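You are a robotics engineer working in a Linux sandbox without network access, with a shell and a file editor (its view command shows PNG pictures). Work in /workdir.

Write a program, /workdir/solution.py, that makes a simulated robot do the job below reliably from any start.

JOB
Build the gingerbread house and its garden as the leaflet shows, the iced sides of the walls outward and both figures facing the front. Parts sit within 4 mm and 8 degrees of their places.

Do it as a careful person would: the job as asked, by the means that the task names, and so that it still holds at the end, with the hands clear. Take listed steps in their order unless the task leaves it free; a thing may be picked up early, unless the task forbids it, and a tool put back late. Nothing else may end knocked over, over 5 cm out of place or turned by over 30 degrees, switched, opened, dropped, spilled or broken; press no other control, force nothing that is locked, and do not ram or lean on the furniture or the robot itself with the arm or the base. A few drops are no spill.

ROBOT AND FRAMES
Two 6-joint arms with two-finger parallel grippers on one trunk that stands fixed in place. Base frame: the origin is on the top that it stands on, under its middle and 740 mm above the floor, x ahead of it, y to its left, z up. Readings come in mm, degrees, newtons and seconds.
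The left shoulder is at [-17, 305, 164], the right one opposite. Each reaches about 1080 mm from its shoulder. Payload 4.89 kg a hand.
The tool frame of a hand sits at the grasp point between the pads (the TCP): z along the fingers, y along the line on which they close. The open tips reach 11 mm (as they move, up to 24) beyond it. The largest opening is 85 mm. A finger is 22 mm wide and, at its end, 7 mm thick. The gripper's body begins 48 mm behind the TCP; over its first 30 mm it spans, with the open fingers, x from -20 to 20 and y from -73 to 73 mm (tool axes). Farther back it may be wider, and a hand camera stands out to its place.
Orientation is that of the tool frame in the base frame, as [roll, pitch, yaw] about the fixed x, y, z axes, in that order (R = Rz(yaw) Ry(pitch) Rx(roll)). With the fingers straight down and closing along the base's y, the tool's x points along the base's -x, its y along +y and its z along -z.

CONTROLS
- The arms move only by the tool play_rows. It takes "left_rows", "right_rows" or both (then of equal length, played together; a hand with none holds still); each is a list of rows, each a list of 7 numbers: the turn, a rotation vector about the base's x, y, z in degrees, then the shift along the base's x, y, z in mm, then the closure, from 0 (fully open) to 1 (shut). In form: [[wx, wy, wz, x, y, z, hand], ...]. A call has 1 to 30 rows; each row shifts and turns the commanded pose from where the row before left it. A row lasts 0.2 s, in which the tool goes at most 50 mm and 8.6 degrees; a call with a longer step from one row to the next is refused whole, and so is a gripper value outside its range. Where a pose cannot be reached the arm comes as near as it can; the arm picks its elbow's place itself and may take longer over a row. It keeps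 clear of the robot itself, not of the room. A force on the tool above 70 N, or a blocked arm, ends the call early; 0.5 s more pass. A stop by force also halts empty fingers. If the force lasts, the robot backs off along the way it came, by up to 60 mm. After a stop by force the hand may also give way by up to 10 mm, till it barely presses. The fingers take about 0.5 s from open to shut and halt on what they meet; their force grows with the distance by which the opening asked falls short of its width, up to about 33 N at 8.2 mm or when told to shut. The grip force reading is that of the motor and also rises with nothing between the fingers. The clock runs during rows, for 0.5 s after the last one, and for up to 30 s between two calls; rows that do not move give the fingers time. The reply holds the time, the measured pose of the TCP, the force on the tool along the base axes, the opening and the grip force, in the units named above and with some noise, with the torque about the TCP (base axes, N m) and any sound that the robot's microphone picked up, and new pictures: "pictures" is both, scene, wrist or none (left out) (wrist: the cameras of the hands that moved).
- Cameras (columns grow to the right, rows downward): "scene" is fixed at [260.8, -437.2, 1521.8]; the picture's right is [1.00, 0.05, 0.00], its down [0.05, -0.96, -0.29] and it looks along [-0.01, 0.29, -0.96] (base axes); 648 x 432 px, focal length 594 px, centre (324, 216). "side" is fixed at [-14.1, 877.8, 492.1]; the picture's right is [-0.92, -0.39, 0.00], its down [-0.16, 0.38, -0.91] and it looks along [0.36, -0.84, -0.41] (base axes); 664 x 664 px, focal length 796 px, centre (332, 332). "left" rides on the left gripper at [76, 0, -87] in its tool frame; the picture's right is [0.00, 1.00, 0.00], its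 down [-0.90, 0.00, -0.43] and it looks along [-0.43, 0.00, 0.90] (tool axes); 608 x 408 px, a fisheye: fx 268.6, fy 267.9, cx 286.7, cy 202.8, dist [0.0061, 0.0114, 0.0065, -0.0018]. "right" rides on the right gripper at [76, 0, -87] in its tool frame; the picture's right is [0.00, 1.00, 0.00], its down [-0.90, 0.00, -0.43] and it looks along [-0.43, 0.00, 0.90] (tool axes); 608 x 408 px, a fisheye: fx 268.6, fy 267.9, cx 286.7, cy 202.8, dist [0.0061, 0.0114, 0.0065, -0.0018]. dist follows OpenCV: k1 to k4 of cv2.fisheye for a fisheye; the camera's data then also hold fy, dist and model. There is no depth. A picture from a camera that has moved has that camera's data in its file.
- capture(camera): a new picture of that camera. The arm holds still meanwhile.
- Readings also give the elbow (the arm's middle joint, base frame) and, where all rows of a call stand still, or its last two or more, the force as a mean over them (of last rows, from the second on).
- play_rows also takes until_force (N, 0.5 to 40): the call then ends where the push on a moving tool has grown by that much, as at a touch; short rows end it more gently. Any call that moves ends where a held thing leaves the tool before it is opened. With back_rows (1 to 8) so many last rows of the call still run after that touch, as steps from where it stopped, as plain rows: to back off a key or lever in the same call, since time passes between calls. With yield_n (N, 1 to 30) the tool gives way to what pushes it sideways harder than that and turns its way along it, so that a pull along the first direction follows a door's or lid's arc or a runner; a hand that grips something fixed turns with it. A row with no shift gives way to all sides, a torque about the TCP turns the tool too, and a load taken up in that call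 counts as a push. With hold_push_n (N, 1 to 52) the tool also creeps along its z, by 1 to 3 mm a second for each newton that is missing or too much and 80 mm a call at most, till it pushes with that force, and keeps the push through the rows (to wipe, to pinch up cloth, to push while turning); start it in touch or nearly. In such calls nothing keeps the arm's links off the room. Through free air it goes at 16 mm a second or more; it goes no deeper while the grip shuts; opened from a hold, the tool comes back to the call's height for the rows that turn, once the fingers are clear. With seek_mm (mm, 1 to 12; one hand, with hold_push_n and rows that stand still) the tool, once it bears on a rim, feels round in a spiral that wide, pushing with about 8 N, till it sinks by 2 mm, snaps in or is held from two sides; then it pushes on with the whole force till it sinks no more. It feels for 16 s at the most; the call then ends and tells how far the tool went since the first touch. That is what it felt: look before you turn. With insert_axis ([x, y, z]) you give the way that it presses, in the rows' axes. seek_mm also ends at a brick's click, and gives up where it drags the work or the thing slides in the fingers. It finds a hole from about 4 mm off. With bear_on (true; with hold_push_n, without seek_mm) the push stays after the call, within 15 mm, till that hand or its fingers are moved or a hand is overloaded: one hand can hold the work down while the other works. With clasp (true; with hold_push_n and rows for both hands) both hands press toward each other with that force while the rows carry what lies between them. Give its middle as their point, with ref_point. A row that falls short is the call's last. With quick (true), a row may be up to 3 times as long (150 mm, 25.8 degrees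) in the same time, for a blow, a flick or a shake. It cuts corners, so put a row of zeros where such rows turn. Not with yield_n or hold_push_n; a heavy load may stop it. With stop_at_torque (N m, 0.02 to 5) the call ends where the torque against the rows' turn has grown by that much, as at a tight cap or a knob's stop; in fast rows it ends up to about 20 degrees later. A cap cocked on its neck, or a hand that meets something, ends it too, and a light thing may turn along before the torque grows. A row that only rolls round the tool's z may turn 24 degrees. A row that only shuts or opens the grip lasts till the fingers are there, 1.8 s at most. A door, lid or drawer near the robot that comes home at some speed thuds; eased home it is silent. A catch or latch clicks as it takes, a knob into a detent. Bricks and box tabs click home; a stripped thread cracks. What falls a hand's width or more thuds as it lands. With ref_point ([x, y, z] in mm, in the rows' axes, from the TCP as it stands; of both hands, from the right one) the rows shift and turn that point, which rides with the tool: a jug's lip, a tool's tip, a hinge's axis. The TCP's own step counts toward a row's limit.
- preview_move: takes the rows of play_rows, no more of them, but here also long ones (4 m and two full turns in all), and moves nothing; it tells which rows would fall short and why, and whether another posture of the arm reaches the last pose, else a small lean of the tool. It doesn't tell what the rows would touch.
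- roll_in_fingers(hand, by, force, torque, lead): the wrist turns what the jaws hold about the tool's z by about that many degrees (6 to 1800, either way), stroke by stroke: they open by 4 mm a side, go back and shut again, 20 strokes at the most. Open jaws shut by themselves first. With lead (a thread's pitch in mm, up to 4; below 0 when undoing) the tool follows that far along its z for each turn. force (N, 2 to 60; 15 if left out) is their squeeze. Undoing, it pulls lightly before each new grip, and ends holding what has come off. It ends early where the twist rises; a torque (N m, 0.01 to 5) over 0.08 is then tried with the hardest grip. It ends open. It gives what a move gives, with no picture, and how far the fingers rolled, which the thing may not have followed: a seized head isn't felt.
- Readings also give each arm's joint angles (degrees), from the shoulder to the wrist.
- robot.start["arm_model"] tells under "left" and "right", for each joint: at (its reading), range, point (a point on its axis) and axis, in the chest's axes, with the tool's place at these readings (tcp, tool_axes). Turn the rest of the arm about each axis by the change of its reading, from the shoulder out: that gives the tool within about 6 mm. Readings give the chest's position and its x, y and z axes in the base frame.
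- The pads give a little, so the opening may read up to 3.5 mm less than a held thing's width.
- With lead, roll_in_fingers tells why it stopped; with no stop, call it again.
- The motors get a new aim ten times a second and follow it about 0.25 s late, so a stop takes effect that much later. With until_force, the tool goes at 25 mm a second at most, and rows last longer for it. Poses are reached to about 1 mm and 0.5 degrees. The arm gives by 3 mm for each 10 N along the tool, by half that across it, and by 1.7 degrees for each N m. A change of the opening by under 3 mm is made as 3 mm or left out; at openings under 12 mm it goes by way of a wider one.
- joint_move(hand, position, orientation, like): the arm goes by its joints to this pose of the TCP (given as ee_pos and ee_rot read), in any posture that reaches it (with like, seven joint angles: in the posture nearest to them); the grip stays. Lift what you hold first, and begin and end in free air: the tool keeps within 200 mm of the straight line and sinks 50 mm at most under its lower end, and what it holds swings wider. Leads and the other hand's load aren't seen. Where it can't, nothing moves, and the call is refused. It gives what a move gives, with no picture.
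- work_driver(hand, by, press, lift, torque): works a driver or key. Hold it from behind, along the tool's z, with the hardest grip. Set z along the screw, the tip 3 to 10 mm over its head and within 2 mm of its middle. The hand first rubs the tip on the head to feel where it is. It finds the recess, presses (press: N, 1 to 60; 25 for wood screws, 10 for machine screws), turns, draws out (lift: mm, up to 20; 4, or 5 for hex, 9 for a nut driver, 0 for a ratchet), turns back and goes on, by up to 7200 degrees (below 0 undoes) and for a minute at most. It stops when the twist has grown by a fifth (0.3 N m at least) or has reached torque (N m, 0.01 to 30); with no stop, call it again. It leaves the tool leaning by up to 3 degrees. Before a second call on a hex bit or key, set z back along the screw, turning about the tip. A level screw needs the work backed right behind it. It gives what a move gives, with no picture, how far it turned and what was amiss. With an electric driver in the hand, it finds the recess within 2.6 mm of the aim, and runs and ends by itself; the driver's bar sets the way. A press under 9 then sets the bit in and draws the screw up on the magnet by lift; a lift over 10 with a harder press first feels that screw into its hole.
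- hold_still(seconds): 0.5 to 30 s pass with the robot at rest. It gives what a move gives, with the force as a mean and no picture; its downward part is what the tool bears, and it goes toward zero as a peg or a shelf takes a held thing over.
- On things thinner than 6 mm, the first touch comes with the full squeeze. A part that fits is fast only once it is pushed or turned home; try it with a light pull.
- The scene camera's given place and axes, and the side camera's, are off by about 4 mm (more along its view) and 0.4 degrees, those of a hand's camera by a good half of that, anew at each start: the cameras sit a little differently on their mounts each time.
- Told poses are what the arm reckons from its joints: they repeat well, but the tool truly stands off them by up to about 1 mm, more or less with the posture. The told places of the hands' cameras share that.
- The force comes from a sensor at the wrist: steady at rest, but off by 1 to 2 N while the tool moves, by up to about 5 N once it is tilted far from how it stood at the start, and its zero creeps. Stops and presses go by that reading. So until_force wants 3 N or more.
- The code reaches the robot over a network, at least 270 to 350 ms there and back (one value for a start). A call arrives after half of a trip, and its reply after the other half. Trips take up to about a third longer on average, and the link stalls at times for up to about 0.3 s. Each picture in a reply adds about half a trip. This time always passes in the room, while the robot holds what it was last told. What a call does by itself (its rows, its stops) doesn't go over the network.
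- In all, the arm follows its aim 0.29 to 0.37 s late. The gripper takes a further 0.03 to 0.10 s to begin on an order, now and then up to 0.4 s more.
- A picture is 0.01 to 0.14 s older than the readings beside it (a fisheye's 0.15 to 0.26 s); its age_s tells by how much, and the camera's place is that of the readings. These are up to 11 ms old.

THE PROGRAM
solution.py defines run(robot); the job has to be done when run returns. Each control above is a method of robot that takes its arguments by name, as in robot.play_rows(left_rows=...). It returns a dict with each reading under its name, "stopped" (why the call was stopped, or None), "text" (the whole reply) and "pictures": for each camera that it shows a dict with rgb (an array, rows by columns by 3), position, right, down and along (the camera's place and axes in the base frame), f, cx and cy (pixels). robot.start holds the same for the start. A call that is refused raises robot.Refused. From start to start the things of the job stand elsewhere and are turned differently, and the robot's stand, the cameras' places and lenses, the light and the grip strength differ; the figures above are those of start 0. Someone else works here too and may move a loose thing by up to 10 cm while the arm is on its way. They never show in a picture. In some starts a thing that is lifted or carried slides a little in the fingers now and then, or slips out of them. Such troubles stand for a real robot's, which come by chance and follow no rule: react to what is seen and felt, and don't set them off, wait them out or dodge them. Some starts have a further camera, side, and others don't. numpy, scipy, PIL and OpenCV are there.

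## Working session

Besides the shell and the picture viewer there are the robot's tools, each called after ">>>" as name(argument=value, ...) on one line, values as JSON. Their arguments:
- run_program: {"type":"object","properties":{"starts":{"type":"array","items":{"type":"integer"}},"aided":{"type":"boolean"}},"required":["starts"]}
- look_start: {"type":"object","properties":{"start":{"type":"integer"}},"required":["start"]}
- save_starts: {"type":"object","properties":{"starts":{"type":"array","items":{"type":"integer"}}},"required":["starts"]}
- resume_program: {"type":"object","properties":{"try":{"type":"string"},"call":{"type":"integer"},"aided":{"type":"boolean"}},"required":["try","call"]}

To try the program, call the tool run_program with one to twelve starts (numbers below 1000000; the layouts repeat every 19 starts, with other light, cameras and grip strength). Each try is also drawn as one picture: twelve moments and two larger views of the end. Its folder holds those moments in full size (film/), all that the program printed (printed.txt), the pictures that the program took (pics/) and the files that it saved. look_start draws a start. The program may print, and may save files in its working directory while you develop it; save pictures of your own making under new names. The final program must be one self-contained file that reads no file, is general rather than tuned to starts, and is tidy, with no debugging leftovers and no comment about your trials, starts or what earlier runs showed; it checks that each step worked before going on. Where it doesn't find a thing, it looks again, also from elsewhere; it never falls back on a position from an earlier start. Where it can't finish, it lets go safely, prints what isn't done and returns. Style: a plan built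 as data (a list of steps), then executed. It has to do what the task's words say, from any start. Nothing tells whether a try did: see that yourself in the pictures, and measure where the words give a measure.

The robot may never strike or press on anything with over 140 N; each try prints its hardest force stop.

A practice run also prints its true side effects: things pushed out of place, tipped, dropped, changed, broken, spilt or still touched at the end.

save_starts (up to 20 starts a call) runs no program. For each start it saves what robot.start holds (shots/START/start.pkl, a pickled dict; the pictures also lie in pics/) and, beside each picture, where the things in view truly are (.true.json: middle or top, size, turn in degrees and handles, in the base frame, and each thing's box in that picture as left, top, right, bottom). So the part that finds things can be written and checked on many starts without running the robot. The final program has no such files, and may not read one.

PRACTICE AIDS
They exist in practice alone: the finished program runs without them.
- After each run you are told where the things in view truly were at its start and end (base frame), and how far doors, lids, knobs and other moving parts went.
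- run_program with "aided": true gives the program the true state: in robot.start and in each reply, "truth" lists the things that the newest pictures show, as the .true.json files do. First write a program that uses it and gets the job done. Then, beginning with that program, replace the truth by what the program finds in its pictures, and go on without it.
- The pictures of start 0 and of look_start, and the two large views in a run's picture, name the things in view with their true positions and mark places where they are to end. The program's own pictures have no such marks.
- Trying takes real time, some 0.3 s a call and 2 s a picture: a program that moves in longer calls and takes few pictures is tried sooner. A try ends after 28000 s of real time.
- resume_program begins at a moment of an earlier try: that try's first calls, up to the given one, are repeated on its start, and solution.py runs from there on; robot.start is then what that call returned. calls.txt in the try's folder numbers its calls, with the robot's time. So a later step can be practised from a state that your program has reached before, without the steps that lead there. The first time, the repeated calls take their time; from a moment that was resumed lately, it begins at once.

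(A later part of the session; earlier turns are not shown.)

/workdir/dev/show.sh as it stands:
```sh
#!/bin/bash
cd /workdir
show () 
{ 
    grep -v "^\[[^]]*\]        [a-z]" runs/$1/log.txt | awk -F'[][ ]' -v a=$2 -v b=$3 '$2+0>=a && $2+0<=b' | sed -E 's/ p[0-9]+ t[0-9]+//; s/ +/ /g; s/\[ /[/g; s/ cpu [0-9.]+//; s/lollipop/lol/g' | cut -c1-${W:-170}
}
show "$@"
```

```bash
cd /workdir; cat src/60_scene.py
```

```text
# ----------------------------------------------------------------------------
# The scene: what stands where, and how it is found
# ----------------------------------------------------------------------------

HAND_SLOP = (0.35, 0.35, 0.35, 0.08, 0.08, 0.08)
MOUNT_PLAY = (3, 3, 3, 0.2, 0.2, 0.2)
LEVEL_PLAY = (10, 10, 0, 0, 0, 5)
NUDGE = (1.5, 1.5, 0.1, 0.03, 0.03, 0.6)
SURVEY_HEIGHT = 480.0
SURVEY_SPOTS = [(280, 430, 0), (280, -230, 0), (380, 0, 180), (380, 190, 180)]


def ray_from(azimuth, elevation):
    return -pose(pitch=-elevation, yaw=azimuth)[:3, 0]


SIGHT_RAYS = np.array([ray_from(a, e) for e in (22, 33, 45, 58, 72) for a in range(0, 360, 15)])
VANTAGES = np.array(list(itertools.product(range(len(SIGHT_RAYS)), (190, 225, 270, 320), range(0, 360, 45), (14, 24))))
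VANTAGE_TOOLS = np.array([facing(np.zeros(3), SIGHT_RAYS[index], *rest) for index, *rest in VANTAGES])


def part_of(kind, local=np.eye(4), parent=None):
    return Body(kind.name, kind.shape, local, parent, kind)


def resting_poses(kind):
    return [raised(rest, level) for rest in kind.rests for level in (0, TRAY_TOP, RAIL_TOP - 4)]


def leaning_poses(kind):
    turns = [pose(roll=tilt) @ pose(yaw=azimuth) for tilt in (20, 40, 60, 80) for azimuth in range(0, 360, 45)]
    return [raised(kind.shape.resting(turn @ rest), TRAY_TOP) for rest in kind.rests[:2] for turn in turns]


def loose_play(kind):
    """How far a part may be off a resting pose where it has fallen. A round part has no spin to speak of."""
    return np.sign(kind.play) * (5, 5, 5, 8, 8, 8)


class Scene:
    def __init__(self, robot):
        self.robot, self.bodies, self.calibrated = robot, [], False
        self.arms = left, right = Arm(robot, "left", self.bodies), Arm(robot, "right", self.bodies)
        left.other, right.other = right, left
        self.random = np.random.default_rng(0)
        self.board = Body("board", board_shape())
        self.leaflet = Body("leaflet", leaflet_shape())
        self.trays = {side: Body("tray", tray_shape(side)) for side in (-1, 1)}
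        self.parts, self.unsure = [], set()
        for side, tray in self.trays.items():
            racked = {"gable": GABLE, "wall": WALL, "forked": FORKED, "pointed": POINTED, "fence": FENCE,
                      "figure": SNOWMAN if side > 0 else MAN}
            self.parts += [part_of(racked[name], pose(side * x, y, TRAY_TOP), tray) for name, (x, y, _) in RACKS.items()]
        self.parts += map(part_of, (ROOF, ROOF, STICK, ORANGE_LOLLIPOP, PURPLE_LOLLIPOP))

    def measure(self, views, play, also=(), reaches=(7, 4, 2.5, 1.5)):
        """Fits the frames in `play`, and the hands with them; the bodies in `also` are matched, too."""
        hands = {frame: HAND_SLOP for frame in [*(view.hand for view in views), *(arm.hand for arm in self.arms)]}
        return fit(views, self.bodies, [body for body in [*play, *also] if body.shape], {**hands, **play}, reaches)

    def ground_near(self, part):
        return {body: NUDGE for body in (self.board, *self.trays.values()) if norm(body.world[:2, 3] - part.world[:2, 3]) < 220}

    def overview(self, spread):
        """Pictures of the whole table from above, taken by the hands that are empty."""
        views = []
        for x, y, roll in SURVEY_SPOTS:
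            target = self.random.normal([x, y, 0], [spread, spread, 0])
            goal = facing(target, unit(self.random.normal(-UP, spread / 300)), SURVEY_HEIGHT - spread, roll)
            for arm in sorted(self.arms, key=lambda arm: arm.side * (100 - y)):
                displace = spread > 0 or not arm.other.load
                if not arm.load and arm.room(joints_at(arm.side, goal, JOINT_RESERVE), WIDE_OPEN, alone=displace)[0] > 0:
                    with contextlib.suppress(Blocked):
                        arm.travel(goal)
                        arm.open_to(WIDE_OPEN)
                        views.append(arm.look())
                        arm.open_to(AJAR)
                        break
        return views

    def seek(self, views, body):
        """Searches the pictures for the body: first where such a thing is likeliest, then everywhere."""
        area, facing_robot = WORK_AREA.copy(), (-132, -47)
        if body is self.leaflet:
            area[0, 0] = 300
        elif body in self.trays.values():
            area[int(body is self.trays[1]), 1] = self.board.world[1, 3]
        rests, play = (resting_poses(body.kind), loose_play(body.kind)) if body.kind else ([pose()], LEVEL_PLAY)
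        likeliest = [] if body.kind or body is self.board else [(facing_robot, area)]
        for where in [*likeliest, ((0, 360), WORK_AREA)]:
            score, T = search(views, self.bodies, body, rests, play, *where)[0]
            if score > FOUND:
                body.put(T)
                return True
        return False

    def track_down(self, views, part):
        """Looks closely at the spots where the pictures hint at a lost part, till it is found."""
        last, apart, spots = part.world, part.shape.apart, []
        hints = search(views, self.bodies, part, resting_poses(part.kind), loose_play(part.kind))
        for _, T in sorted(hints, key=lambda hint: apart(hint[1], last) / 1000 - hint[0]):
            if len(spots) < 3 and all(apart(T, spot) > 70 for spot in spots):
                spots.append(T)
                part.put(T)
                self.bodies.append(part)
                self.unsure.add(part)
                with contextlib.suppress(Missing):
                    return self.inspect(part)
        part.put(last)

    def is_gone(self, views, part):
        """Whether the part is plainly missing from its place in these pictures, and in closer ones too."""
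        local = part.local
        match = fit(views, self.bodies, [part], {part: np.multiply(part.kind.play, 0.5)})[part]
        part.local = local
        if not match.absent:
            return False
        if close := self.close_views(part):
            match = self.measure(close, {**self.ground_near(part), part: part.kind.play})[part]
            part.local = local
        return match.absent

    def survey(self, views):
        """Brings all that isn't in a hand up to date from these pictures. Returns what is not found."""
        lost = []
        for body in (self.board, *self.trays.values(), self.leaflet):
            if body in self.bodies and not fit(views, self.bodies, [body], {body: np.multiply(NUDGE, 3)})[body].missing:
                continue
            newcomers = [] if body in self.bodies else family_of(body, self.parts)
            self.bodies += newcomers
            if not self.seek(views, body):
                lost.append(body)
                self.bodies[:] = [other for other in self.bodies if other not in newcomers]
                if body is self.board:
                    break
            elif body is self.board:
                mounts = {arm.mount: MOUNT_PLAY for arm in self.arms if arm.mount.local is CAMERA_MOUNT}
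                fit(views, self.bodies, [body], {body: np.multiply(NUDGE, 2), **mounts})
        held = [arm.load for arm in self.arms]
        for part in sorted(self.parts, key=lambda part: part in self.bodies) if not lost else ():
            if part in self.bodies:
                if part in held or not self.is_gone(views, part):
                    continue
                self.bodies.remove(part)
            if self.seek(views, part):
                self.bodies.append(part)
                self.unsure.add(part)
            else:
                lost.append(part)
        return lost

    def take_stock(self):
        """Looks the table over, from new places as long as something is not found. Returns the last pictures."""
        unknown = Body("unknown", Shape([block((260, 800), (-700, 700), (0, 275), ROOM)]), pose())
        earlier = []
        for spread in (0, 30, 50):
            self.bodies += [] if self.leaflet in self.bodies else [unknown]
            try:
                views = self.overview(spread)
            finally:
                self.bodies[:] = [body for body in self.bodies if body is not unknown]
            lost = self.survey(views) if views else [self.board]
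            if not lost:
                break
            earlier += views
        for body in lost:
            if not body.kind:
                raise Setback(f"the {body.name} is not to be found")
            self.track_down(earlier, body)
        return views

    def calibrate(self, views):
        """Finds how the cameras sit on the hands, from close pictures of the board."""
        corners = apply(self.board.world, list(itertools.product((-110, 0, 110), (-80, 0, 80), [RAIL_TOP + 2])))
        for arm in self.arms:
            arm.other.park(joints_at(arm.side, facing(corners.mean(0), -UP, 250, 0)))
            close = []
            for _ in range(3):
                close += self.watch(arm, corners, close)
            views = views + close
        for _ in range(2):
            things = {body: np.multiply(NUDGE, 2) for body in (self.board, *self.trays.values())}
            hands = {view.hand: HAND_SLOP for view in views}
            fit(views, self.bodies, things, {**things, **hands, **{arm.mount: MOUNT_PLAY for arm in self.arms}})
        self.calibrated = True

    def sight(self, points, views, blockers, subject):
        """How much each of the sight rays tells of the points, besides what the given pictures show."""
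        middle = points.mean(0)
        toward = unit(middle - 230 * SIGHT_RAYS[:, None] - points).reshape(-1, 3)
        origins = np.tile(points, (len(SIGHT_RAYS), 1)) + 5 * toward
        along = toward @ blockers[:, :3].T - (toward * origins).sum(1)[:, None]
        beside = (blockers[:, :3] ** 2).sum(1) - 2 * origins @ blockers[:, :3].T + (origins ** 2).sum(1)[:, None] - along ** 2
        clear = ~((along > 0) & (along < 200) & (beside < blockers[:, 3] ** 2)).any(1)
        for body in self.bodies:
            if body is not subject:
                clear &= body.shape.cast(apply(inv(body.world), origins), toward @ body.world[:3, :3])[0] > 230
        taken = [unit(middle - view.camera[:3, 3]) for view in views]
        worth = []
        for ray, seen in zip(SIGHT_RAYS, clear.reshape(len(SIGHT_RAYS), -1)):
            offsets = np.cross(points - middle, ray) * seen[:, None]
            spread = np.linalg.svd(offsets, compute_uv=False) @ [1, 2, 0] * math.sqrt(seen.mean())
            worth.append(spread * min([0.8, *(norm(np.cross(ray, other)) for other in taken)]))
        return np.array(worth) / (max(worth) + 1e-9)

    def watch(self, arm, points, views=(), busy=()):
        """Looks at the points from a new side, clear of the poses that the other hand will be `busy` in.

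        Returns a list with the picture, or an empty one if there is no place to look from."""
        tools = VANTAGE_TOOLS.copy()
        tools[:, :3, 3] += points.mean(0)
        joints = joints_at(arm.side, tools, JOINT_RESERVE)
        index, distance, _, _ = VANTAGES.T
        score = self.sight(points, views, arm.other.balls(), arm.other.load)[index] * (185 / distance) ** 0.7
        score *= (1 - np.abs(joints - arm.joints).max(1) / 1200) * np.interp(joints[:, 0], [50, 90], [1, 0.5])
        order = np.argsort(-score)[:np.count_nonzero(score > 0)]
        others = np.vstack([arm.other.joints, *(joints_at(arm.other.side, tool) for tool in busy)])
        others = others[~np.isnan(others[:, 0])]

        def free():
            for batch in np.array_split(order, len(order) // 80 + 1):
                batch = batch[arm.room_to_other(joints[batch], others) > TRAVEL_ROOM]
                yield from batch[arm.room(joints[batch]) > TRAVEL_ROOM + 6][:2]

        for choice in itertools.islice(free(), 6):
            if (way := arm.route(joints[choice])) is not None:
                arm.follow(way)
                return [arm.look()]
        return []

    def close_views(self, part, earlier=()):
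        """Up to two pictures of the part, from different sides and from others than the earlier ones."""
        views = []
        for arm in sorted(self.arms, key=lambda arm: -arm.side * part.world[1, 3]):
            for attempt in range(3):
                if len(views) < min(attempt + 1, 2) and not arm.load:
                    if attempt > len(views):
                        arm.other.park()
                    views += self.watch(arm, apply(part.world, part.shape.outline), [*earlier, *views])
        return views

    def inspect(self, part):
        """Finds from close pictures just how a loose part lies, and which face it shows."""
        views, world, parent = self.close_views(part), part.world, part.parent
        if not views:
            return
        middle, play, rests = pose(*part.shape.middle), loose_play(part.kind), resting_poses(part.kind)
        jolts = self.random.normal(0, play, (8, 6)) * np.linspace(0, 1.3, 8)[:, None]
        starts = [(world @ middle @ twisted(jolt) @ inv(middle), 0) for jolt in jolts]
        for count in (8, 24):
            starts += [(T, 4) for T in search_near(views, self.bodies, part, rests, play, count)]
            starts += [(T @ pose(yaw=180), cost + 2) for T, cost in starts]
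            if settle(views, self.bodies, part, part, starts, play).share > 0.65:
                break
            starts, rests = [(part.world, 0)], rests + leaning_poses(part.kind)
            views += self.close_views(part, views) if len(views) < 3 else []
        part.put(part.world, parent if part.shape.alike(part.world, world, 8, 12) else None)
        match = self.measure(views, {**self.ground_near(part), part: part.kind.play})[part]
        if not match.good or match.expected < 20 or is_double(part, self.bodies):
            self.bodies.remove(part)
            raise Missing(f"the {part.name} is not where it seemed to be")
        self.unsure.remove(part)
```

```bash
cd /workdir; W=200 dev/show.sh 027_start75 615 800 | grep -v "felt\|grip \|held" | head -70
```

```text
[624] fit 2 tray 0.76/1067 [0.3 0.2 0. 0. -0. 0. ]; forked tree half 0.69/111 ; pointed tree half 0.76/161
[627] fit 2 tray 0.74/1041 [-0.1 -0.1 -0. 0. -0. -0. ]; forked tree half 0.68/65 ; pointed tree half 0.78/154
[630] fit 2 tray 0.68/1004 [0.4 0. 0. 0. -0. 0. ]; forked tree half 0.60/35 ; pointed tree half 0.75/154
[634] fit 2 tray 0.76/1100 [-0.3 -0.1 -0. 0. -0. -0. ]; fence 1.13/293 [0.3 -0.5 0. -0.1 0.1 0. ]; forked tree half 0.68/125 ; pointed tree half 0.75/155
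[634] placed rack off by [0.3 -0.5 0. -0.1 0.1 0. ]
[634] STEP orange lol 8
[634] chose orange lol [271. 207.7 59.6 0.1 -0. -90. ] cost -1.0
[634] DRAG left [322.8 484.8 50.4 -180. -4.1 -169.2] [-19. 9. 0.]
[638] stopped: stopped in row 6 (left hand): the force on the tool changed by as much as was asked; the commanded pose now lies on the row's line, as far along as the tool got [-0.7, -0.7, 0.2]
[640] STEP orange lol 9
[644] fit 2 tray 0.16/1032 [-3.1 -2.5 -0. 0. -0. -0.8]; orange lol 0.84/130 [-0.2 0.4 0. -0.6 -0.1 -0. ]
[644] inspected orange lol [308.9 497.6 18.8 93.6 0.6 113.9] -> [311.1 494.8 19. 78.1 0. 105.7]
[644] chose orange lol [271. 207.7 59.6 0.1 -0. -90. ] cost 9.3
[647] fit 1 tray 0.72/592 [-1.9 -3.8 -0. 0. 0. 2.5]; orange lol 0.88/59 [0. 0.3 0.2 -0.1 0.3 -0. ]
[649] fit 2 tray 0.73/1134 [0.1 0. -0. 0. 0. 0. ]; orange lol 0.89/127 [0.1 0. 0.1 -2.6 0.4 -0. ]
[660] fit 3 board 0.81/1943 [-0.1 0.1 0. 0. 0. 0. ]; tray 0.78/389 [0.9 -0.5 -0. 0. 0. -0. ]; wall 0.70/131 ; forked tree half 0.53/337 ; pointed tree half 0.66/417 ; gingerbread man 0.68/288 ; roof p
[660] lead 0.4
[660] lead 0.5
[662] fit 4 board 0.84/2742 [0. -0. -0. -0. -0. 0.]; tray 0.79/591 [-0. -0.2 -0. 0. 0. 0. ]; wall 0.69/131 ; forked tree half 0.56/438 ; pointed tree half 0.69/510 ; gingerbread man 0.71/364 ; roof pa
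[662] lead 0.4
[662] lead 0.1
[664] fit 5 board 0.84/2953 [-0. 0. 0. -0. 0. 0.]; tray 0.78/804 [0. 0.1 -0. 0. 0. -0. ]; wall 0.70/131 ; forked tree half 0.56/458 ; pointed tree half 0.69/549 ; gingerbread man 0.71/420 ; roof panel
[664] lead 4.9
[664] lead 4.1
[667] fit 2 board 0.74/868 [-0.2 0. 0. -0. 0. 0. ]; tray 0.81/285 [-0.1 0. -0. 0. 0. -0. ]; wall 0.69/117 ; forked tree half 0.47/303 ; pointed tree half 0.71/252 ; gingerbread man 0.69/104 ; roof pan
[670] fit 2 board 0.66/874 [-0.1 -0.1 -0. -0. 0. -0.1]; tray 0.82/231 [0. 0.1 -0. 0. 0. -0.1]; wall 0.78/107 ; forked tree half 0.46/311 ; pointed tree half 0.74/278 ; gingerbread man 0.68/77 ; gable 
[671] stopped: stopped in row 6 (left hand): the force on the tool changed by as much as was asked; the commanded pose now lies on the row's line, as far along as the tool got [-0.3, 0.2, 0.7]
[677] fit 2 board 0.73/807 [-0.3 0.2 -0. -0. 0. 0.1]; tray 0.81/302 [-0.3 0.1 -0. 0. 0. 0.1]; wall 0.73/110 ; forked tree half 0.57/240 ; pointed tree half 0.68/234 ; gingerbread man 0.68/107 ; gable 
[677] LEAN orange lol r 3.4 z 0.0 0.71/91 2
[677] placed orange lol off by [1.8 -2.9 0. 4.2 2.5 0. ]
[677] STEP purple lol 0
[685] fit 4 tray 0.74/2575 [0.1 0.1 0. 0. 0. 0.1]; purple lol 0.36/127 [-0.1 0.3 -0. 0.4 -0.1 -0. ]
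[685] SETBACK the purple lol is not where it seemed to be
[701] survey lost []
[701] STEP purple lol 1
[705] fit 2 tray 0.71/547 [-0.2 -0.2 -0. 0. 0. 0. ]; purple lol 0.79/160 [-0. -0.1 0. 0.3 -0.1 0. ]
[705] inspected purple lol [315.1 -379.6 11.8 83.8 0.8 -66.2] -> [314.7 -378.9 10.5 92.7 1. -62.7]
[705] chose purple lol [271.4 -8.4 59.8 0.1 0. -90. ] cost 13.2
[707] SETBACK the left arm fell short
[708] SETBACK the left arm fell short
[725] survey lost []
[725] STEP purple lol 2
[725] chose table [334. -377.7 10.5 80. -0. 104.7] cost 5.7
[729] fit 1 tray 0.84/503 [0.4 0.6 -0. 0. -0. -0.1]; purple lol 0.89/81 [0.9 -0.1 0.2 0.5 0.2 -0. ]
[731] fit 2 tray 0.80/990 [0.2 -0.1 0. 0. -0. 0. ]; purple lol 0.85/180 [-0.1 -0.6 0.4 -1.7 -0.2 0. ]
[745] fit 3 tray 0.85/1350 [-0.3 -0.2 0. 0. 0. 0.1]
[745] lead 0.6
[745] lead 0.6
[748] fit 2 tray 0.84/1149 [-0.3 0.1 0. 0. -0. 0. ]
[751] fit 2 tray 0.84/1102 [-0.2 -0. -0. 0. -0. 0. ]
[755] fit 2 tray 0.86/1166 [0.3 -0.1 -0. 0. 0. 0. ]; purple lol 0.88/132 [0.8 1.6 -4. -2.6 2.7 -0. ]
[755] placed table off by [0.8 1.6 -4. -2.6 2.7 -0. ]
[755] STEP purple lol 3
[755] chose purple lol [271.1 -8.5 59.5 0.1 0.1 -90.1] cost 7.0
[755] SETBACK the left arm cannot make way
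[772] survey lost []
[772] STEP purple lol 4
[772] chose purple lol [271.2 -8.3 59.4 0.1 0.1 -90. ] cost 7.0
[776] fit 1 tray 0.68/595 [-0.6 -1. -0. 0. -0. -0.2]; purple lol 0.89/32 [0.6 0.8 -1.1 -0.2 0.1 0. ]
[778] fit 2 tray 0.65/1093 [0. 0. -0. 0. -0. 0.]; purple lol 0.88/77 [-0.1 -0.1 -0.1 -0.4 -0.2 0. ]
[790] fit 3 board 0.87/1216 [-0.3 -0. 0.1 -0. -0. 0.1]; tray 0.75/457 [1.1 0.8 -0. 0. 0. -0.1]; wall 0.43/46 ; forked tree half 0.71/119 ; pointed tree half 0.50/235 ; snowman 0.78/153 ; roof panel 0.
[790] lead 1.2
[790] lead 1.3
[792] fit 4 board 0.88/2145 [0.1 0.1 0. -0. -0. -0. ]; tray 0.75/561 [-0.1 -0. -0. 0. -0. -0. ]; wall 0.44/46 ; forked tree half 0.75/188 ; pointed tree half 0.58/357 ; snowman 0.76/266 ; roof panel 0
[792] lead 2.3
[792] lead 2.2
[795] fit 2 board 0.86/1783 [-0.1 -0. 0. -0. -0. -0. ]; tray 0.77/151 [-0.4 0.1 -0. -0. -0. 0.3]; gable 0.85/172 ; wall 0.42/63 ; forked tree half 0.73/173 ; pointed tree half 0.65/302 ; snowman 0.75/
[798] fit 2 board 0.85/1828 [0.2 -0.1 -0. 0. -0. -0. ]; tray 0.79/159 [0.1 -0.2 -0. -0. -0. -0. ]; gable 0.84/180 ; wall 0.31/89 ; forked tree half 0.71/183 ; pointed tree half 0.66/322 ; snowman 0.72
```

```bash
cd /workdir; for r in 72 78; do n=$(grep "seemed to be" runs/027_start$r/log.txt | head -1 | awk -F'[][ ]' '{print $2}'); echo == $r $n; grep "purple" runs/027_start$r/log.txt | head -2 | cut -c1-150;  W=200 dev/show.sh 027_start$r $((n-8)) $((n+45)) | grep -v "felt\|grip \|held" | head -24; done; cat dev/short3.py | head -40
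```

```text
== 72 445
[18 p4 t42]        purple lollipop [217.4 -90.3   9.3  77.5  -0.1 -60.3]
[437 p175 t1166] STEP purple lollipop 0
[437] fit 2 board 0.78/756 [-0.1 -0. -0. 0. -0. -0. ]; tray 0.76/633 [-0. 0.3 0. 0. -0. -0. ]; wall 0.78/40 ; forked tree half 0.70/189 ; pointed tree half 0.70/168 ; gingerbread man 0.73/69 ; gable 0
[437] LEAN orange lol r 3.8 z 0.0 0.64/90 2
[437] placed orange lol off by [2.1 3.2 0. -4.5 2.9 0. ]
[437] STEP purple lol 0
[445] fit 4 board 0.80/1971 [0.5 0.2 -0. 0. 0. -0.1]; tray 0.73/1598 [0.3 0. 0. 0. 0. -0. ]; purple lol 0.45/73 [1.1 -0.2 0.5 -0.6 0.4 0. ]
[445] SETBACK the purple lol is not where it seemed to be
[462] survey lost []
[462] STEP purple lol 1
[466] fit 2 tray 0.60/1145 [0. 0.6 -0. -0. -0. -0. ]; purple lol 0.84/156 [-0.2 -0.9 0.3 -0.1 -0. -0. ]
[466] inspected purple lol [213.6 -237.8 16.5 87.7 0.6 -174.9] -> [214.6 -236.6 18.2 92.8 0.6 -173.8]
[466] chose purple lol [271. -8.3 59.5 -0.2 -0. -90.1] cost 8.4
[469] fit 1 tray 0.49/607 [-0.7 -0.9 0. 0. 0. -0. ]; purple lol 0.80/42 [0.2 0.9 0.1 -0.4 0.4 -0. ]
[471] fit 2 tray 0.51/1090 [0.1 -0.1 0. 0. 0. -0.1]; purple lol 0.88/95 [-0.1 -0.3 0.1 -0.8 1.4 0. ]
[481] fit 3 board 0.84/1259 [-0.3 0.1 0. -0. -0. 0.1]; tray 0.71/964 [0.5 0.7 -0. 0. 0. 0. ]; forked tree half 0.72/306 ; pointed tree half 0.70/422 ; snowman 0.67/196 ; roof panel 0.89/1728
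[481] lead 4.2
[481] lead 4.3
[484] fit 2 board 0.84/1251 [0. 0.1 0. 0. -0. -0.1]; tray 0.67/645 [0.7 0.1 -0. -0. 0. 0.1]; gable 0.82/222 ; wall 0.68/17 ; forked tree half 0.86/171 ; pointed tree half 0.63/367 ; snowman 0.68/214 ;
[487] fit 2 board 0.85/1197 [-0. 0.1 0. -0. 0. -0. ]; tray 0.67/663 [0. -0. -0. -0. -0. -0.]; gable 0.82/230 ; wall 0.52/34 ; forked tree half 0.86/180 ; pointed tree half 0.62/392 ; snowman 0.67/239 
== 78 465
[18 p4 t42]        purple lollipop [167.6 286.1  10.7  80.   -0.  -24. ]
[57 p17 t195]        purple lollipop [167.6 286.1  10.7  80.   -0.  -24. ]
[465] fit 4 board 0.82/1833 [-0.1 0.2 0. 0. -0. -0. ]; tray 0.78/1667 [0.5 0.4 -0. 0. 0. 0.1]; purple lol 0.00/56 [0. 0. 0. 0. 0. 0.]
[465] SETBACK the purple lol is not where it seemed to be
[482] survey lost []
[482] STEP purple lol 1
[486] fit 2 tray 0.51/662 [0.3 0.4 -0. 0. 0. 0. ]; purple lol 0.85/143 [-0.1 0.3 -0.1 0.4 -0. -0. ]
[486] inspected purple lol [132.4 -308.4 11.9 78.9 1. -126.5] -> [132.4 -308.3 11.8 77. 0.7 -127.3]
[486] chose purple lol [251.8 -2.7 60. 0. -0. -89.5] cost 9.6
[490] fit 1 tray 0.48/477 [-0.4 0.5 -0. -0. 0. 0.1]; purple lol 0.82/45 [0.2 -0.5 -0.1 1.1 -0.2 -0. ]
[492] fit 2 tray 0.50/808 [0. 0.3 0. 0. 0. 0. ]; purple lol 0.84/98 [0.5 -0.1 -0.6 -0.7 -1.2 0. ]
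[502] fit 3 board 0.75/987 [-0.1 0.1 -0. -0. -0. 0.1]; tray 0.79/1007 [0.2 -1.1 0. 0. -0. -0.3]; forked tree half 0.64/271 ; pointed tree half 0.66/273 ; snowman 0.55/172 ; roof panel 0.85/1729
[502] lead 3.5
[502] lead 3.4
[505] fit 2 board 0.78/928 [-0.2 -0.1 0. -0. -0. 0.1]; tray 0.69/526 [-0.3 0.3 0. 0. -0. 0. ]; gable 0.32/18 ; wall 0.53/94 ; forked tree half 0.51/159 ; pointed tree half 0.55/203 ; snowman 0.55/187 
[508] fit 2 board 0.79/916 [0.1 -0. 0. -0. 0. 0. ]; tray 0.63/453 [0.1 -0.1 -0. 0. -0. -0.1]; gable 0.24/23 ; wall 0.65/134 ; forked tree half 0.51/181 ; pointed tree half 0.46/252 ; snowman 0.55/191 
exec(open('/workdir/dev/lib.py').read())
def seg(P,a,b):
    t=np.clip(((P-a)@(b-a))/((b-a)@(b-a)+1e-9),0,1); return norm(P-a-t[...,None]*(b-a))
names=['base','sh','upper','elb','fore','w1','w2','w3','hand','cam','wide','wtip','direct']
def segs(side,J):
    p,T=skeleton(side,J); t=lambda *v:T[:,:3,:3]@np.array(v,float)+T[:,:3,3]
    S=[(p[:,i],p[:,i+1]) for i in range(8)]+[(p[:,8],t(0,0,20)),(t(40,0,-120),t(78,0,-99)),(t(0,60,-62),t(0,-60,-62)),(t(0,45,0),t(0,-45,0)),(p[:,1],p[:,4])]
    return np.array(S).transpose(2,0,1,3)
def feats(side,J,Jo):
    A=segs(side,J); B=np.concatenate([segs(-side,Jo)[0],[[(-30,0,90),(-180,0,800)],[(0,0,0),(0,0,164)]]])
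    f=np.linspace(0,1,25)[:,None]; P=A[:,:,None,0]*(1-f)+A[:,:,None,1]*f
    return np.stack([seg(P,a,b).min(-1) for a,b in B],-1)
OK=[];ST=[]
for d in sorted(glob.glob('/workdir/runs/01[2-9]_*')):
    if not os.path.exists(d+'/rec.pkl'): continue
    log=pickle.load(open(d+'/rec.pkl','rb')); last={h:log[0][2] for h in('left','right')}; n=0
    for i,(name,kw,r) in enumerate(log[1:],1):
        for h,o in(('left','right'),('right','left')):
            if h+'_rows' in kw:
                side=1 if h=='left' else -1; Jo=np.delete(last[o][o+'_joint angles'],2)
                if 'would meet' in r['text']:
                    if r[h+'_joint angles'][3]<158 and n!=i-1: ST.append((d[-10:],i,'other' if 'other arm;' in r['text'] else 'body',feats(side,np.delete(r[h+'_joint angles'],2),Jo)[0]))
                    n=i
                elif not r['stopped']:
                    T0=pose(*last[h][h+'_ee_pos'],*last[h][h+'_ee_rot']); J=joints_at(side,row_tools(T0,np.array(kw[h+'_rows']))); J=J[~np.isnan(J[:,0])]
                    if len(J): OK.append(feats(side,J,Jo).min(0))
                last[h]=r
OK=np.array(OK); n2=names+['mast','trunk']; M=np.full(OK.shape[1:],0.)+OK.min(0); M[:,:13]=np.minimum(M[:,:13],M[:,:13].T)
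for s in ST:
    F=s[3]; D=F-M+(F>260)*1000; print(s[:3],[f'{names[i]}-{n2[j]} {F[i,j]:.0f}/{M[i,j]:.0f}' for i,j in (np.unravel_index(k,D.shape) for k in np.argsort(D.ravel())[:5])])
```

```bash
cd /workdir; cat > tmp/q.py <<'E'
import pickle,glob,re
for d in sorted(glob.glob('/workdir/runs/027_*')):
    log=pickle.load(open(d+'/rec.pkl','rb'))
    for i,(name,kw,r) in enumerate(log[1:],1):
        t=r.get('text','')
        if 'would meet' in t or 'short' in t or ('stopped' in t and 'as much as was asked' not in t):
            l=[x for x in t.splitlines() if 'would meet' in x or 'short' in x or 'stopped' in x]
            print(d[-2:],i,list(kw)[0],' / '.join(l)[:260]); print('     L',r.get('left_joint angles'),r.get('left_ee_pos'),'R',r.get('right_joint angles'),r.get('right_ee_pos'))
E
python tmp/q.py; W=200 dev/show.sh 027_start69 470 520 | grep -v "fit" | head -30
```

```text
69 475 left_rows stopped in row 3 (left hand): the held thing left the tool; the commanded pose is now the measured one
     L [18.3, -16.3, 0.0, 147.2, 130.9, 89.8, -26.9] [280.5, 205.2, 73.3] R [43.3, 30.7, 0.0, 142.5, 232.8, 49.1, -112.5] [202.9, 116.2, 133.9]
69 512 left_rows stopped in row 3 (left hand): the held thing left the tool; the commanded pose is now the measured one
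     L [18.5, -16.7, 0.0, 147.4, 130.9, 89.7, -56.5] [278.4, 204.2, 73.9] R [-58.2, -26.1, 0.0, 102.0, 75.9, 89.7, -58.1] [329.3, -598.1, 399.3]
69 514 left_rows stopped in row 3 (left hand): the held thing left the tool; the commanded pose is now the measured one
     L [18.5, -16.8, 0.0, 147.4, 130.9, 89.7, -56.5] [278.5, 204.2, 74.0] R [-58.2, -26.1, 0.0, 102.0, 75.9, 89.7, -58.1] [329.3, -598.1, 399.3]
69 515 left_rows stopped in row 3 (left hand): the held thing left the tool; the commanded pose is now the measured one
     L [18.5, -18.5, 0.0, 146.4, 128.2, 89.7, -56.5] [278.2, 204.1, 84.5] R [-58.2, -26.1, 0.0, 102.0, 75.9, 89.7, -58.1] [329.3, -598.1, 399.3]
69 592 right_rows stopped in row 3 (right hand): the held thing left the tool; the commanded pose is now the measured one
     L [20.4, -22.4, 0.0, 142.5, 120.3, 91.7, -54.0] [276.4, 204.2, 118.4] R [-24.1, 11.0, 0.0, 134.7, 97.5, 74.1, 13.9] [320.3, -316.9, 27.6]
70 657 left_rows stopped in row 3 (left hand): the held thing left the tool; the commanded pose is now the measured one
     L [23.0, -11.3, 0.0, 141.6, 120.9, 93.6, -21.9] [267.0, 202.9, 73.1] R [46.7, -5.4, 0.0, 93.9, 97.7, 99.5, -134.0] [326.9, -0.1, 377.7]
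71 454 right_rows stopped in row 3 (right hand): the held thing left the tool; the commanded pose is now the measured one
     L [27.3, -36.6, 0.0, 149.2, 114.4, 102.3, 76.3] [213.6, 247.5, 120.9] R [20.6, -22.2, 0.0, 150.7, 128.8, 90.2, -114.5] [245.0, -208.4, 72.1]
74 557 left_rows stopped in row 3 (left hand): the held thing left the tool; the commanded pose is now the measured one
     L [7.4, -24.2, 0.0, 151.2, 127.1, 90.1, 142.8] [279.5, 256.6, 73.3] R [46.8, -5.6, 0.0, 94.2, 97.9, 99.7, -133.7] [326.0, -0.7, 377.7]
75 707 left_rows left hand out of reach, approached as far as the arm can: row 20 (row 20: the arm would meet the robot's body; short by 15.0 mm and 1.0 degrees)
     L [70.9, 59.7, 0.0, 32.6, 87.5, 113.0, -79.0] [297.5, -386.4, 132.8] R [70.1, -24.9, 0.0, 75.0, 49.9, 90.1, 0.2] [9.4, -166.7, 559.0]
75 708 left_rows left hand out of reach, approached as far as the arm can: row 2 (row 2: the arm would meet the robot's body; short by 3.0 mm and 0.0 degrees)
     L [71.0, 59.8, 0.0, 31.6, 86.7, 112.9, -78.9] [296.1, -387.3, 137.1] R [70.1, -24.9, 0.0, 74.9, 49.9, 90.1, 0.2] [9.4, -166.7, 559.0]
76 439 left_rows stopped in row 3 (left hand): the held thing left the tool; the commanded pose is now the measured one
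     L [-52.9, 5.3, 0.0, 139.3, 94.8, 84.5, 4.4] [274.2, 442.5, 35.8] R [38.8, 9.3, 0.0, 112.6, 113.4, 81.9, -136.6] [316.9, 2.3, 124.1]
76 441 left_rows stopped in row 3 (left hand): the held thing left the tool; the commanded pose is now the measured one
     L [-52.9, 5.3, 0.0, 139.3, 94.8, 84.5, 4.4] [274.2, 442.6, 35.6] R [38.8, 9.3, 0.0, 112.6, 113.4, 81.9, -136.6] [316.9, 2.4, 124.1]
76 581 left_rows stopped in row 3 (left hand): the held thing left the tool; the commanded pose is now the measured one
     L [48.0, -5.7, 0.0, 141.1, 138.7, 80.5, -71.5] [161.9, 46.2, 75.0] R [46.9, -5.6, 0.0, 94.3, 98.3, 99.7, -133.8] [326.4, 0.4, 377.3]
77 230 left_rows stopped in row 3 (left hand): the held thing left the tool; the commanded pose is now the measured one
     L [55.1, 22.6, 0.0, 113.0, 135.7, 90.1, -34.8] [258.0, -97.8, 34.6] R [0.4, -40.1, 0.0, 95.1, 55.3, 90.2, 0.4] [207.5, -285.8, 472.4]
77 481 left_rows stopped in row 3 (left hand): the held thing left the tool; the commanded pose is now the measured one
     L [71.3, 35.0, 0.0, 105.8, 164.2, 109.0, -142.5] [224.0, -236.2, 38.3] R [70.1, -24.9, 0.0, 74.9, 49.8, 90.0, 0.0] [9.1, -167.1, 559.4]
77 497 left_rows left hand out of reach, approached as far as the arm can: row 9 (row 9: the arm would meet the other arm; short by 3.0 mm and 0.0 degrees)
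     L [69.3, 17.3, 0.0, 108.9, 94.4, 122.5, 142.2] [204.5, 25.8, 111.7] R [47.6, 15.4, 0.0, 83.0, 79.7, 79.6, -31.6] [279.0, 82.9, 259.2]
77 567 left_rows stopped in row 3 (left hand): the held thing left the tool; the commanded pose is now the measured one
     L [-48.7, -22.4, 0.0, 156.1, 117.2, 108.7, -47.6] [203.2, 497.6, 38.3] R [70.1, -24.8, 0.0, 74.8, 49.9, 90.2, 0.1] [10.3, -166.3, 559.3]
78 574 left_rows left hand out of reach, approached as far as the arm can: row 3 (row 3: the arm would meet the robot's body; short by 4.0 mm and 0.0 degrees)
     L [76.2, 7.3, 0.0, 135.0, 150.8, 121.4, -105.3] [153.1, 7.8, 85.3] R [23.5, 21.3, 0.0, 111.3, 80.9, 59.2, 104.8] [270.6, -47.1, 87.2]
79 244 left_rows stopped in row 5 (left hand): the held thing left the tool; the commanded pose is now the measured one
     L [47.1, 17.5, 0.0, 111.4, 129.0, 90.0, 118.8] [324.2, -61.9, 80.7] R [0.5, -40.0, 0.0, 95.0, 55.2, 90.1, 0.9] [207.5, -285.1, 472.2]
80 683 left_rows stopped in row 3 (left hand): the held thing left the tool; the commanded pose is now the measured one
     L [40.9, -21.4, 0.0, 149.9, 128.7, 90.0, 100.8] [162.9, 153.3, 73.7] R [47.0, -5.6, 0.0, 94.3, 98.3, 100.1, -133.4] [326.1, -0.2, 377.1]
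[470] felt [-1.1, 1.1, 0.9]
[473] grip 19.0 -> 20.5 1.3
[475] stopped: stopped in row 3 (left hand): the held thing left the tool; the commanded pose is now the measured one [-1.3, 0.9, 1.1]
[475] grip 18.5 -> 19.7 2.2
[483] lead 1.4
[483] lead 1.4
[483] held doubt [stem] False 3 turned 0.1 w 19.7 2.3 on board [-108. -33.9 102. -0.2 0.1 -0.1]
[485] lead 5.7
[485] lead 6.1
[485] held doubt [stem] True 4 turned 0.5 w 19.7 2.3 on board [-109.9 -34.8 104.2 -0.6 0.3 2.3]
[486] felt [-1.4, 1.0, 0.7]
[488] held [0.1 -0.1 0. -0. -0. 0. ] w 19.7 2.4 on board [-107.9 -34.2 79.3 0.2 -0.3 0.3]
[489] felt [-1.6, 1.4, 2.0]
[491] held [0. -0.1 -0. -0. -0. -0. ] w 19.7 2.6 on board [-108. -34.1 59.2 0.1 0.3 -0.2]
[492] felt [-1.8, 0.8, 2.3]
[498] LEAN orange lol r 4.9 z 0.0 0.73/65 2
[498] placed orange lol off by [4.8 0.9 0. -1.3 6.8 0. ]
[498] STEP orange lol 3
[498] chose orange lol [276.4 209.7 59.7 -0.1 -0. -90.6] cost 2.1
[498] pick left orange lol [277.3 204.8 59.7 -1.3 6.8 -90.7] grip 0 tilt 0 tool in part [-1.9 -0.4 16.2 -179.4 6.9 -164.4]
[507] felt [-1.1, 1.3, 1.1]
[510] grip 19.0 -> 20.0 1.5
[512] stopped: stopped in row 3 (left hand): the held thing left the tool; the commanded pose is now the measured one [-0.8, 1.5, 1.2]
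[512] grip 18.5 -> 19.7 1.8
[514] stopped: stopped in row 3 (left hand): the held thing left the tool; the commanded pose is now the measured one [-0.9, 1.3, 1.4]
[514] grip 18.0 -> 19.7 2.8
[515] stopped: stopped in row 3 (left hand): the held thing left the tool; the commanded pose is now the measured one [-1.2, 1.0, 0.2]
[515] SETBACK the left arm did not arrive (stopped in row 3 (left hand): the held thing left the tool; the commanded pose is now the measured one)
[516] felt [-1.2, 0.7, 0.5]
```

```bash
cd /workdir; cat src/40_robot.py; cat src/00_head.py
```

```text
# ----------------------------------------------------------------------------
# The robot: kinematics, and rows of (x, y, z, radius) balls that stand for its parts
# ----------------------------------------------------------------------------

SHOULDER = np.array([60.0, 420.0, 164.0])
UPPER_ARM, FOREARM, WRIST_OFFSET, WRIST_LINK, HAND_LENGTH = 425.0, 392.0, 134.0, 100.0, 242.0
JOINT_LOW = np.array([-166.0, -91.0, 14.0, -61.0, 16.0, -168.0])
JOINT_HIGH = np.array([166.0, 106.0, 158.4, 268.0, 164.0, 168.0])
JOINT_RESERVE = np.array([6.0, 6.0, 2.0, 6.0, 6.0, 6.0])  # kept in planning, for corrections on the way
CAMERA_MOUNT = pose(76, 0, -87.4, -25.5, 0, 90)
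PARKS = np.array([(-58.0, -26, 102, 76, 90, -58), (0, -40, 95, 55, 90, 0), (70, -25, 75, 50, 90, 0)])
WIDE_OPEN, AJAR = 85.0, 23.0


def about(axis, degrees):
    """A stack of rotation matrices about one axis."""
    c, s = np.cos(np.radians(degrees)), np.sin(np.radians(degrees))
    R = np.tile(np.eye(3), (len(c), 1, 1))
    i, j = (axis + 1) % 3, (axis + 2) % 3
    R[:, i, i], R[:, i, j], R[:, j, i], R[:, j, j] = c, -s, s, c
    return R


def joints_at(side, tools, reserve=0.0):
    """Joint angles for a stack of tool poses; not a number where a pose is out of reach."""
    mirror = np.diag([1.0, side, 1.0, 1.0])
    tools = mirror @ np.reshape(tools, (-1, 4, 4)) @ mirror
    wrist = tools[:, :3, 3] - HAND_LENGTH * tools[:, :3, 2] - SHOULDER
    with np.errstate(invalid="ignore"):
        swing = np.degrees(np.arctan2(wrist[:, 1], wrist[:, 0]) + np.arcsin(WRIST_OFFSET / norm(wrist[:, :2])))
        swing = (swing + 180) % 360 - 180
        back = about(2, -swing)
        R, wrist = back @ tools[:, :3, :3], np.einsum("kij,kj->ki", back, wrist)
        lean, bend = np.degrees(np.arctan2(-R[:, 0, 2], -R[:, 2, 2])), np.degrees(np.arccos(-R[:, 1, 2]))
        wrist = wrist - WRIST_LINK * about(1, lean)[:, :, 0]
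        elbow = np.arccos((wrist[:, 0] ** 2 + wrist[:, 2] ** 2 - UPPER_ARM ** 2 - FOREARM ** 2) / (2 * UPPER_ARM * FOREARM))
        lift = np.arctan2(wrist[:, 0], wrist[:, 2]) - np.arctan2(FOREARM * np.sin(elbow), UPPER_ARM + FOREARM * np.cos(elbow))
        rest = about(0, 90 - bend) @ about(1, -lean) @ R @ FINGERS_DOWN[:3, :3]
        lift, elbow, roll = np.degrees([lift, elbow, np.arctan2(rest[:, 1, 0], rest[:, 0, 0])])
        joints = np.stack([-swing, lift, elbow, lift + elbow - lean, bend, roll], axis=1)
        joints[~((joints > JOINT_LOW + reserve) & (joints < JOINT_HIGH - reserve)).all(1)] = np.nan
    return joints


def skeleton(side, joints):
    """The corner points of the arm, from its foot to its hand, and the tool's pose, for a stack of joint angles."""
    swing, lift, elbow, wrist, bend, roll = np.reshape(joints, (-1, 6)).T
    plane = about(2, -swing)
    across = plane[:, :, 1]
    leaned = plane @ about(1, lift + elbow - wrist)
    R = leaned @ about(0, bend - 90) @ about(2, roll) @ FINGERS_DOWN[:3, :3]
    links = [0 * across + SHOULDER * [1, 1, 0], 0 * across + SHOULDER * UP, -138 * across,
             UPPER_ARM * (plane @ about(1, lift))[:, :, 2], 131 * across,
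             FOREARM * (plane @ about(1, lift + elbow))[:, :, 2], (7 - WRIST_OFFSET) * across,
             WRIST_LINK * leaned[:, :, 0], 115 * R[:, :, 2]]
    points = np.cumsum(np.stack(links, axis=1), axis=1)
    tools = np.tile(np.eye(4), (len(R), 1, 1))
    tools[:, :3, :3], tools[:, :3, 3] = R, points[:, -2] + HAND_LENGTH * R[:, :, 2]
    mirror = np.diag([1.0, side, 1.0, 1.0])
    return points * [1, side, 1], mirror @ tools @ mirror


def rod(a, b, radius, count):
    return np.c_[np.linspace(a, b, count), np.full(count, radius)]


def carried(poses, balls):
    """The balls, riding with each of a stack of poses."""
    centres = balls[:, :3] @ np.swapaxes(poses[:, :3, :3], 1, 2) + poses[:, None, :3, 3]
    return np.concatenate([centres, np.broadcast_to(balls[:, 3:], (*centres.shape[:2], 1))], axis=2)


LINK_RADII = np.array([72.0, 72.0, 56.0, 68.0, 50.0, 52.0, 52.0, 46.0])
LINK_COUNTS = np.array([4, 4, 12, 4, 12, 4, 4, 5])
LINK_OF_BALL = np.repeat(np.arange(8), LINK_COUNTS)
ALONG_LINK = np.concatenate([np.linspace(0, 1, count) for count in LINK_COUNTS])[:, None]
MAST = np.concatenate([rod((-70, 0, 60), (45, 0, 60), 45, 5), rod((-30, 0, 90), (-180, 0, 800), 26, 28),
                       rod((-130, -40, 850), (-130, 40, 850), 75, 3)])


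def link_balls(points):
    centres = points[:, LINK_OF_BALL] * (1 - ALONG_LINK) + points[:, LINK_OF_BALL + 1] * ALONG_LINK
    return np.concatenate([centres, np.broadcast_to(LINK_RADII[LINK_OF_BALL, None], (*centres.shape[:2], 1))], axis=2)


def closure_for(opening):
    return float(np.interp(opening, [0, 8.9, 25.1, 42.4, 85.2], [1, 0.9, 0.7, 0.5, 0]))


@functools.lru_cache(maxsize=32)
def hand_balls(opening):
    """The gripper and its camera in the tool frame."""
    half, tip = opening / 2, finger_reach(opening)
    finger = [rod((x, half + 3.5, tip - 3.5), (x, half + 3.5, tip - 34), 3.6, 7) for x in (-7.7, -2.6, 2.6, 7.7)]
    knee = np.interp(opening, [9, 25, 85], [56.5, 59.5, 66]), np.interp(opening, [9, 25, 85], [-65, -70, -88])
    for x in (-1, 1):
        finger += [rod((9.7 * x, half + 1.4, tip - 1.4), (9.7 * x, half + 5.6, tip - 1.4), 1.5, 2),
                   rod((3.5 * x, half + 7, tip - 12), (4 * x, half + 7, tip - 38), 6.5, 6),
                   rod((6 * x, half + 15, tip - 48), (6 * x, half + 24, tip - 51), 6.8, 3),
                   rod((6 * x, half + 26, tip - 55), (9 * x, *knee), 7.5, 8),
                   rod((12 * x, half + 8, tip - 47), (12 * x, 14, -58), 8.0, 5)]
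    finger = np.concatenate(finger)
    return np.concatenate([finger, finger * [1, -1, 1, 1], rod((0, -48, -74), (0, 48, -74), 15, 2),
                           rod((0, -22, -72), (0, 22, -72), 24, 4), rod((0, 0, -108), (0, 0, -130), 42, 2),
                           rod((-38, 0, -94), (-38, 0, -112), 22, 2), rod((40, 0, -120), (68, 0, -112), 14, 3),
                           rod((78, -4, -99), (78, 4, -99), 22, 2)])


def hand_bulk(opening):
    """A coarse and generous cover of the same."""
    return np.concatenate([rod((0, -opening / 2, -4), (0, opening / 2, -4), 27, 3), rod((0, -40, -62), (0, 40, -62), 38, 3),
                           rod((-15, 0, -105), (62, 0, -105), 42, 3)])


def room_among(balls, bodies, table=True, enough=30.0):
    """For each of a stack of sets of balls, the room that it keeps from the table and the bodies."""
    room = np.minimum((balls[..., 2] - balls[..., 3]).min(1), enough) if table else np.full(len(balls), enough)
    owner, balls = np.repeat(np.arange(len(balls)), balls.shape[1]), balls.reshape(-1, 4)

    def outside(points, box):
        return norm(np.maximum(np.maximum(box.low - points, points - box.high), 0))

    low = balls[:, 2] - balls[:, 3]
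    for body in bodies:
        T = body.world
        index = np.flatnonzero(low < apply(T, body.shape.middle)[2] + body.shape.radius + enough)
        points = apply(inv(T), balls[index, :3])
        near = outside(points, body.shape) - balls[index, 3] < enough
        points, index = points[near], index[near]
        for solid in body.shape.solids if len(index) else ():
            if solid.hard:
                distance = outside(points, solid)
                near = np.flatnonzero(distance - balls[index, 3] < room[owner[index]])
                beyond = (points[near] @ solid.planes[:, :3].T + solid.planes[:, 3]).max(1)
                np.minimum.at(room, owner[index[near]], np.maximum(distance[near], beyond) - balls[index[near], 3])
    return room


def room_between(these, those):
    """The same for two stacks of sets of balls."""
    offsets = these[:, :, None, :3] - those[:, None, :, :3]
    return (norm(offsets) - these[:, :, None, 3] - those[:, None, :, 3]).min((1, 2))


import collections
import contextlib
import functools
import itertools
import math
from dataclasses import dataclass

import cv2
import numpy as np
from scipy.spatial import ConvexHull
from scipy.spatial.transform import Rotation

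# ----------------------------------------------------------------------------
# Poses (4 x 4 matrices, mm and degrees)
# ----------------------------------------------------------------------------


def pose(x=0.0, y=0.0, z=0.0, roll=0.0, pitch=0.0, yaw=0.0):
    T = np.eye(4)
    T[:3, :3] = Rotation.from_euler("xyz", [roll, pitch, yaw], degrees=True).as_matrix()
    T[:3, 3] = x, y, z
    return T


def twisted(twist):
    """The pose of a shift and a rotation vector."""
    T = np.eye(4)
    T[:3, :3] = Rotation.from_rotvec(twist[3:], degrees=True).as_matrix()
    T[:3, 3] = twist[:3]
    return T


def twist_of(T):
    return np.r_[T[:3, 3], Rotation.from_matrix(T[:3, :3]).as_rotvec(degrees=True)]


def inv(T):
    out = np.eye(4)
    out[:3, :3] = T[:3, :3].T
    out[:3, 3] = -T[:3, :3].T @ T[:3, 3]
    return out


def apply(T, points):
    return np.asarray(points, float) @ T[:3, :3].T + T[:3, 3]


def shifted(T, shift):
    out = T.copy()
    out[:3, 3] += shift
    return out


def raised(poses, height):
    return pose(z=height) @ poses


def backed(tools, distance):
    return tools @ pose(z=-distance)


def norm(v):
    return np.linalg.norm(v, axis=-1)


def unit(v):
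    v = np.asarray(v, float)
    return v / np.maximum(norm(v), 1e-9)[..., None]


def gap(A, B):
    """Distance and angle between two poses."""
    twist = twist_of(inv(A) @ B)
    return norm(twist[:3]), norm(twist[3:])


def aligned(T, direction):
    """The pose, turned the shortest way till its z has this direction."""
    x, y, z = unit(direction) @ T[:3, :3]
    return T @ twisted(np.r_[0, 0, 0, unit([-y, x, 0]) * math.degrees(math.acos(min(z, 1)))])


def tilt_of(tools):
    return np.degrees(np.arccos(np.clip(-tools[..., 2, 2], -1, 1)))


UP = np.array([0.0, 0.0, 1.0])
FINGERS_DOWN = pose(pitch=180)
```

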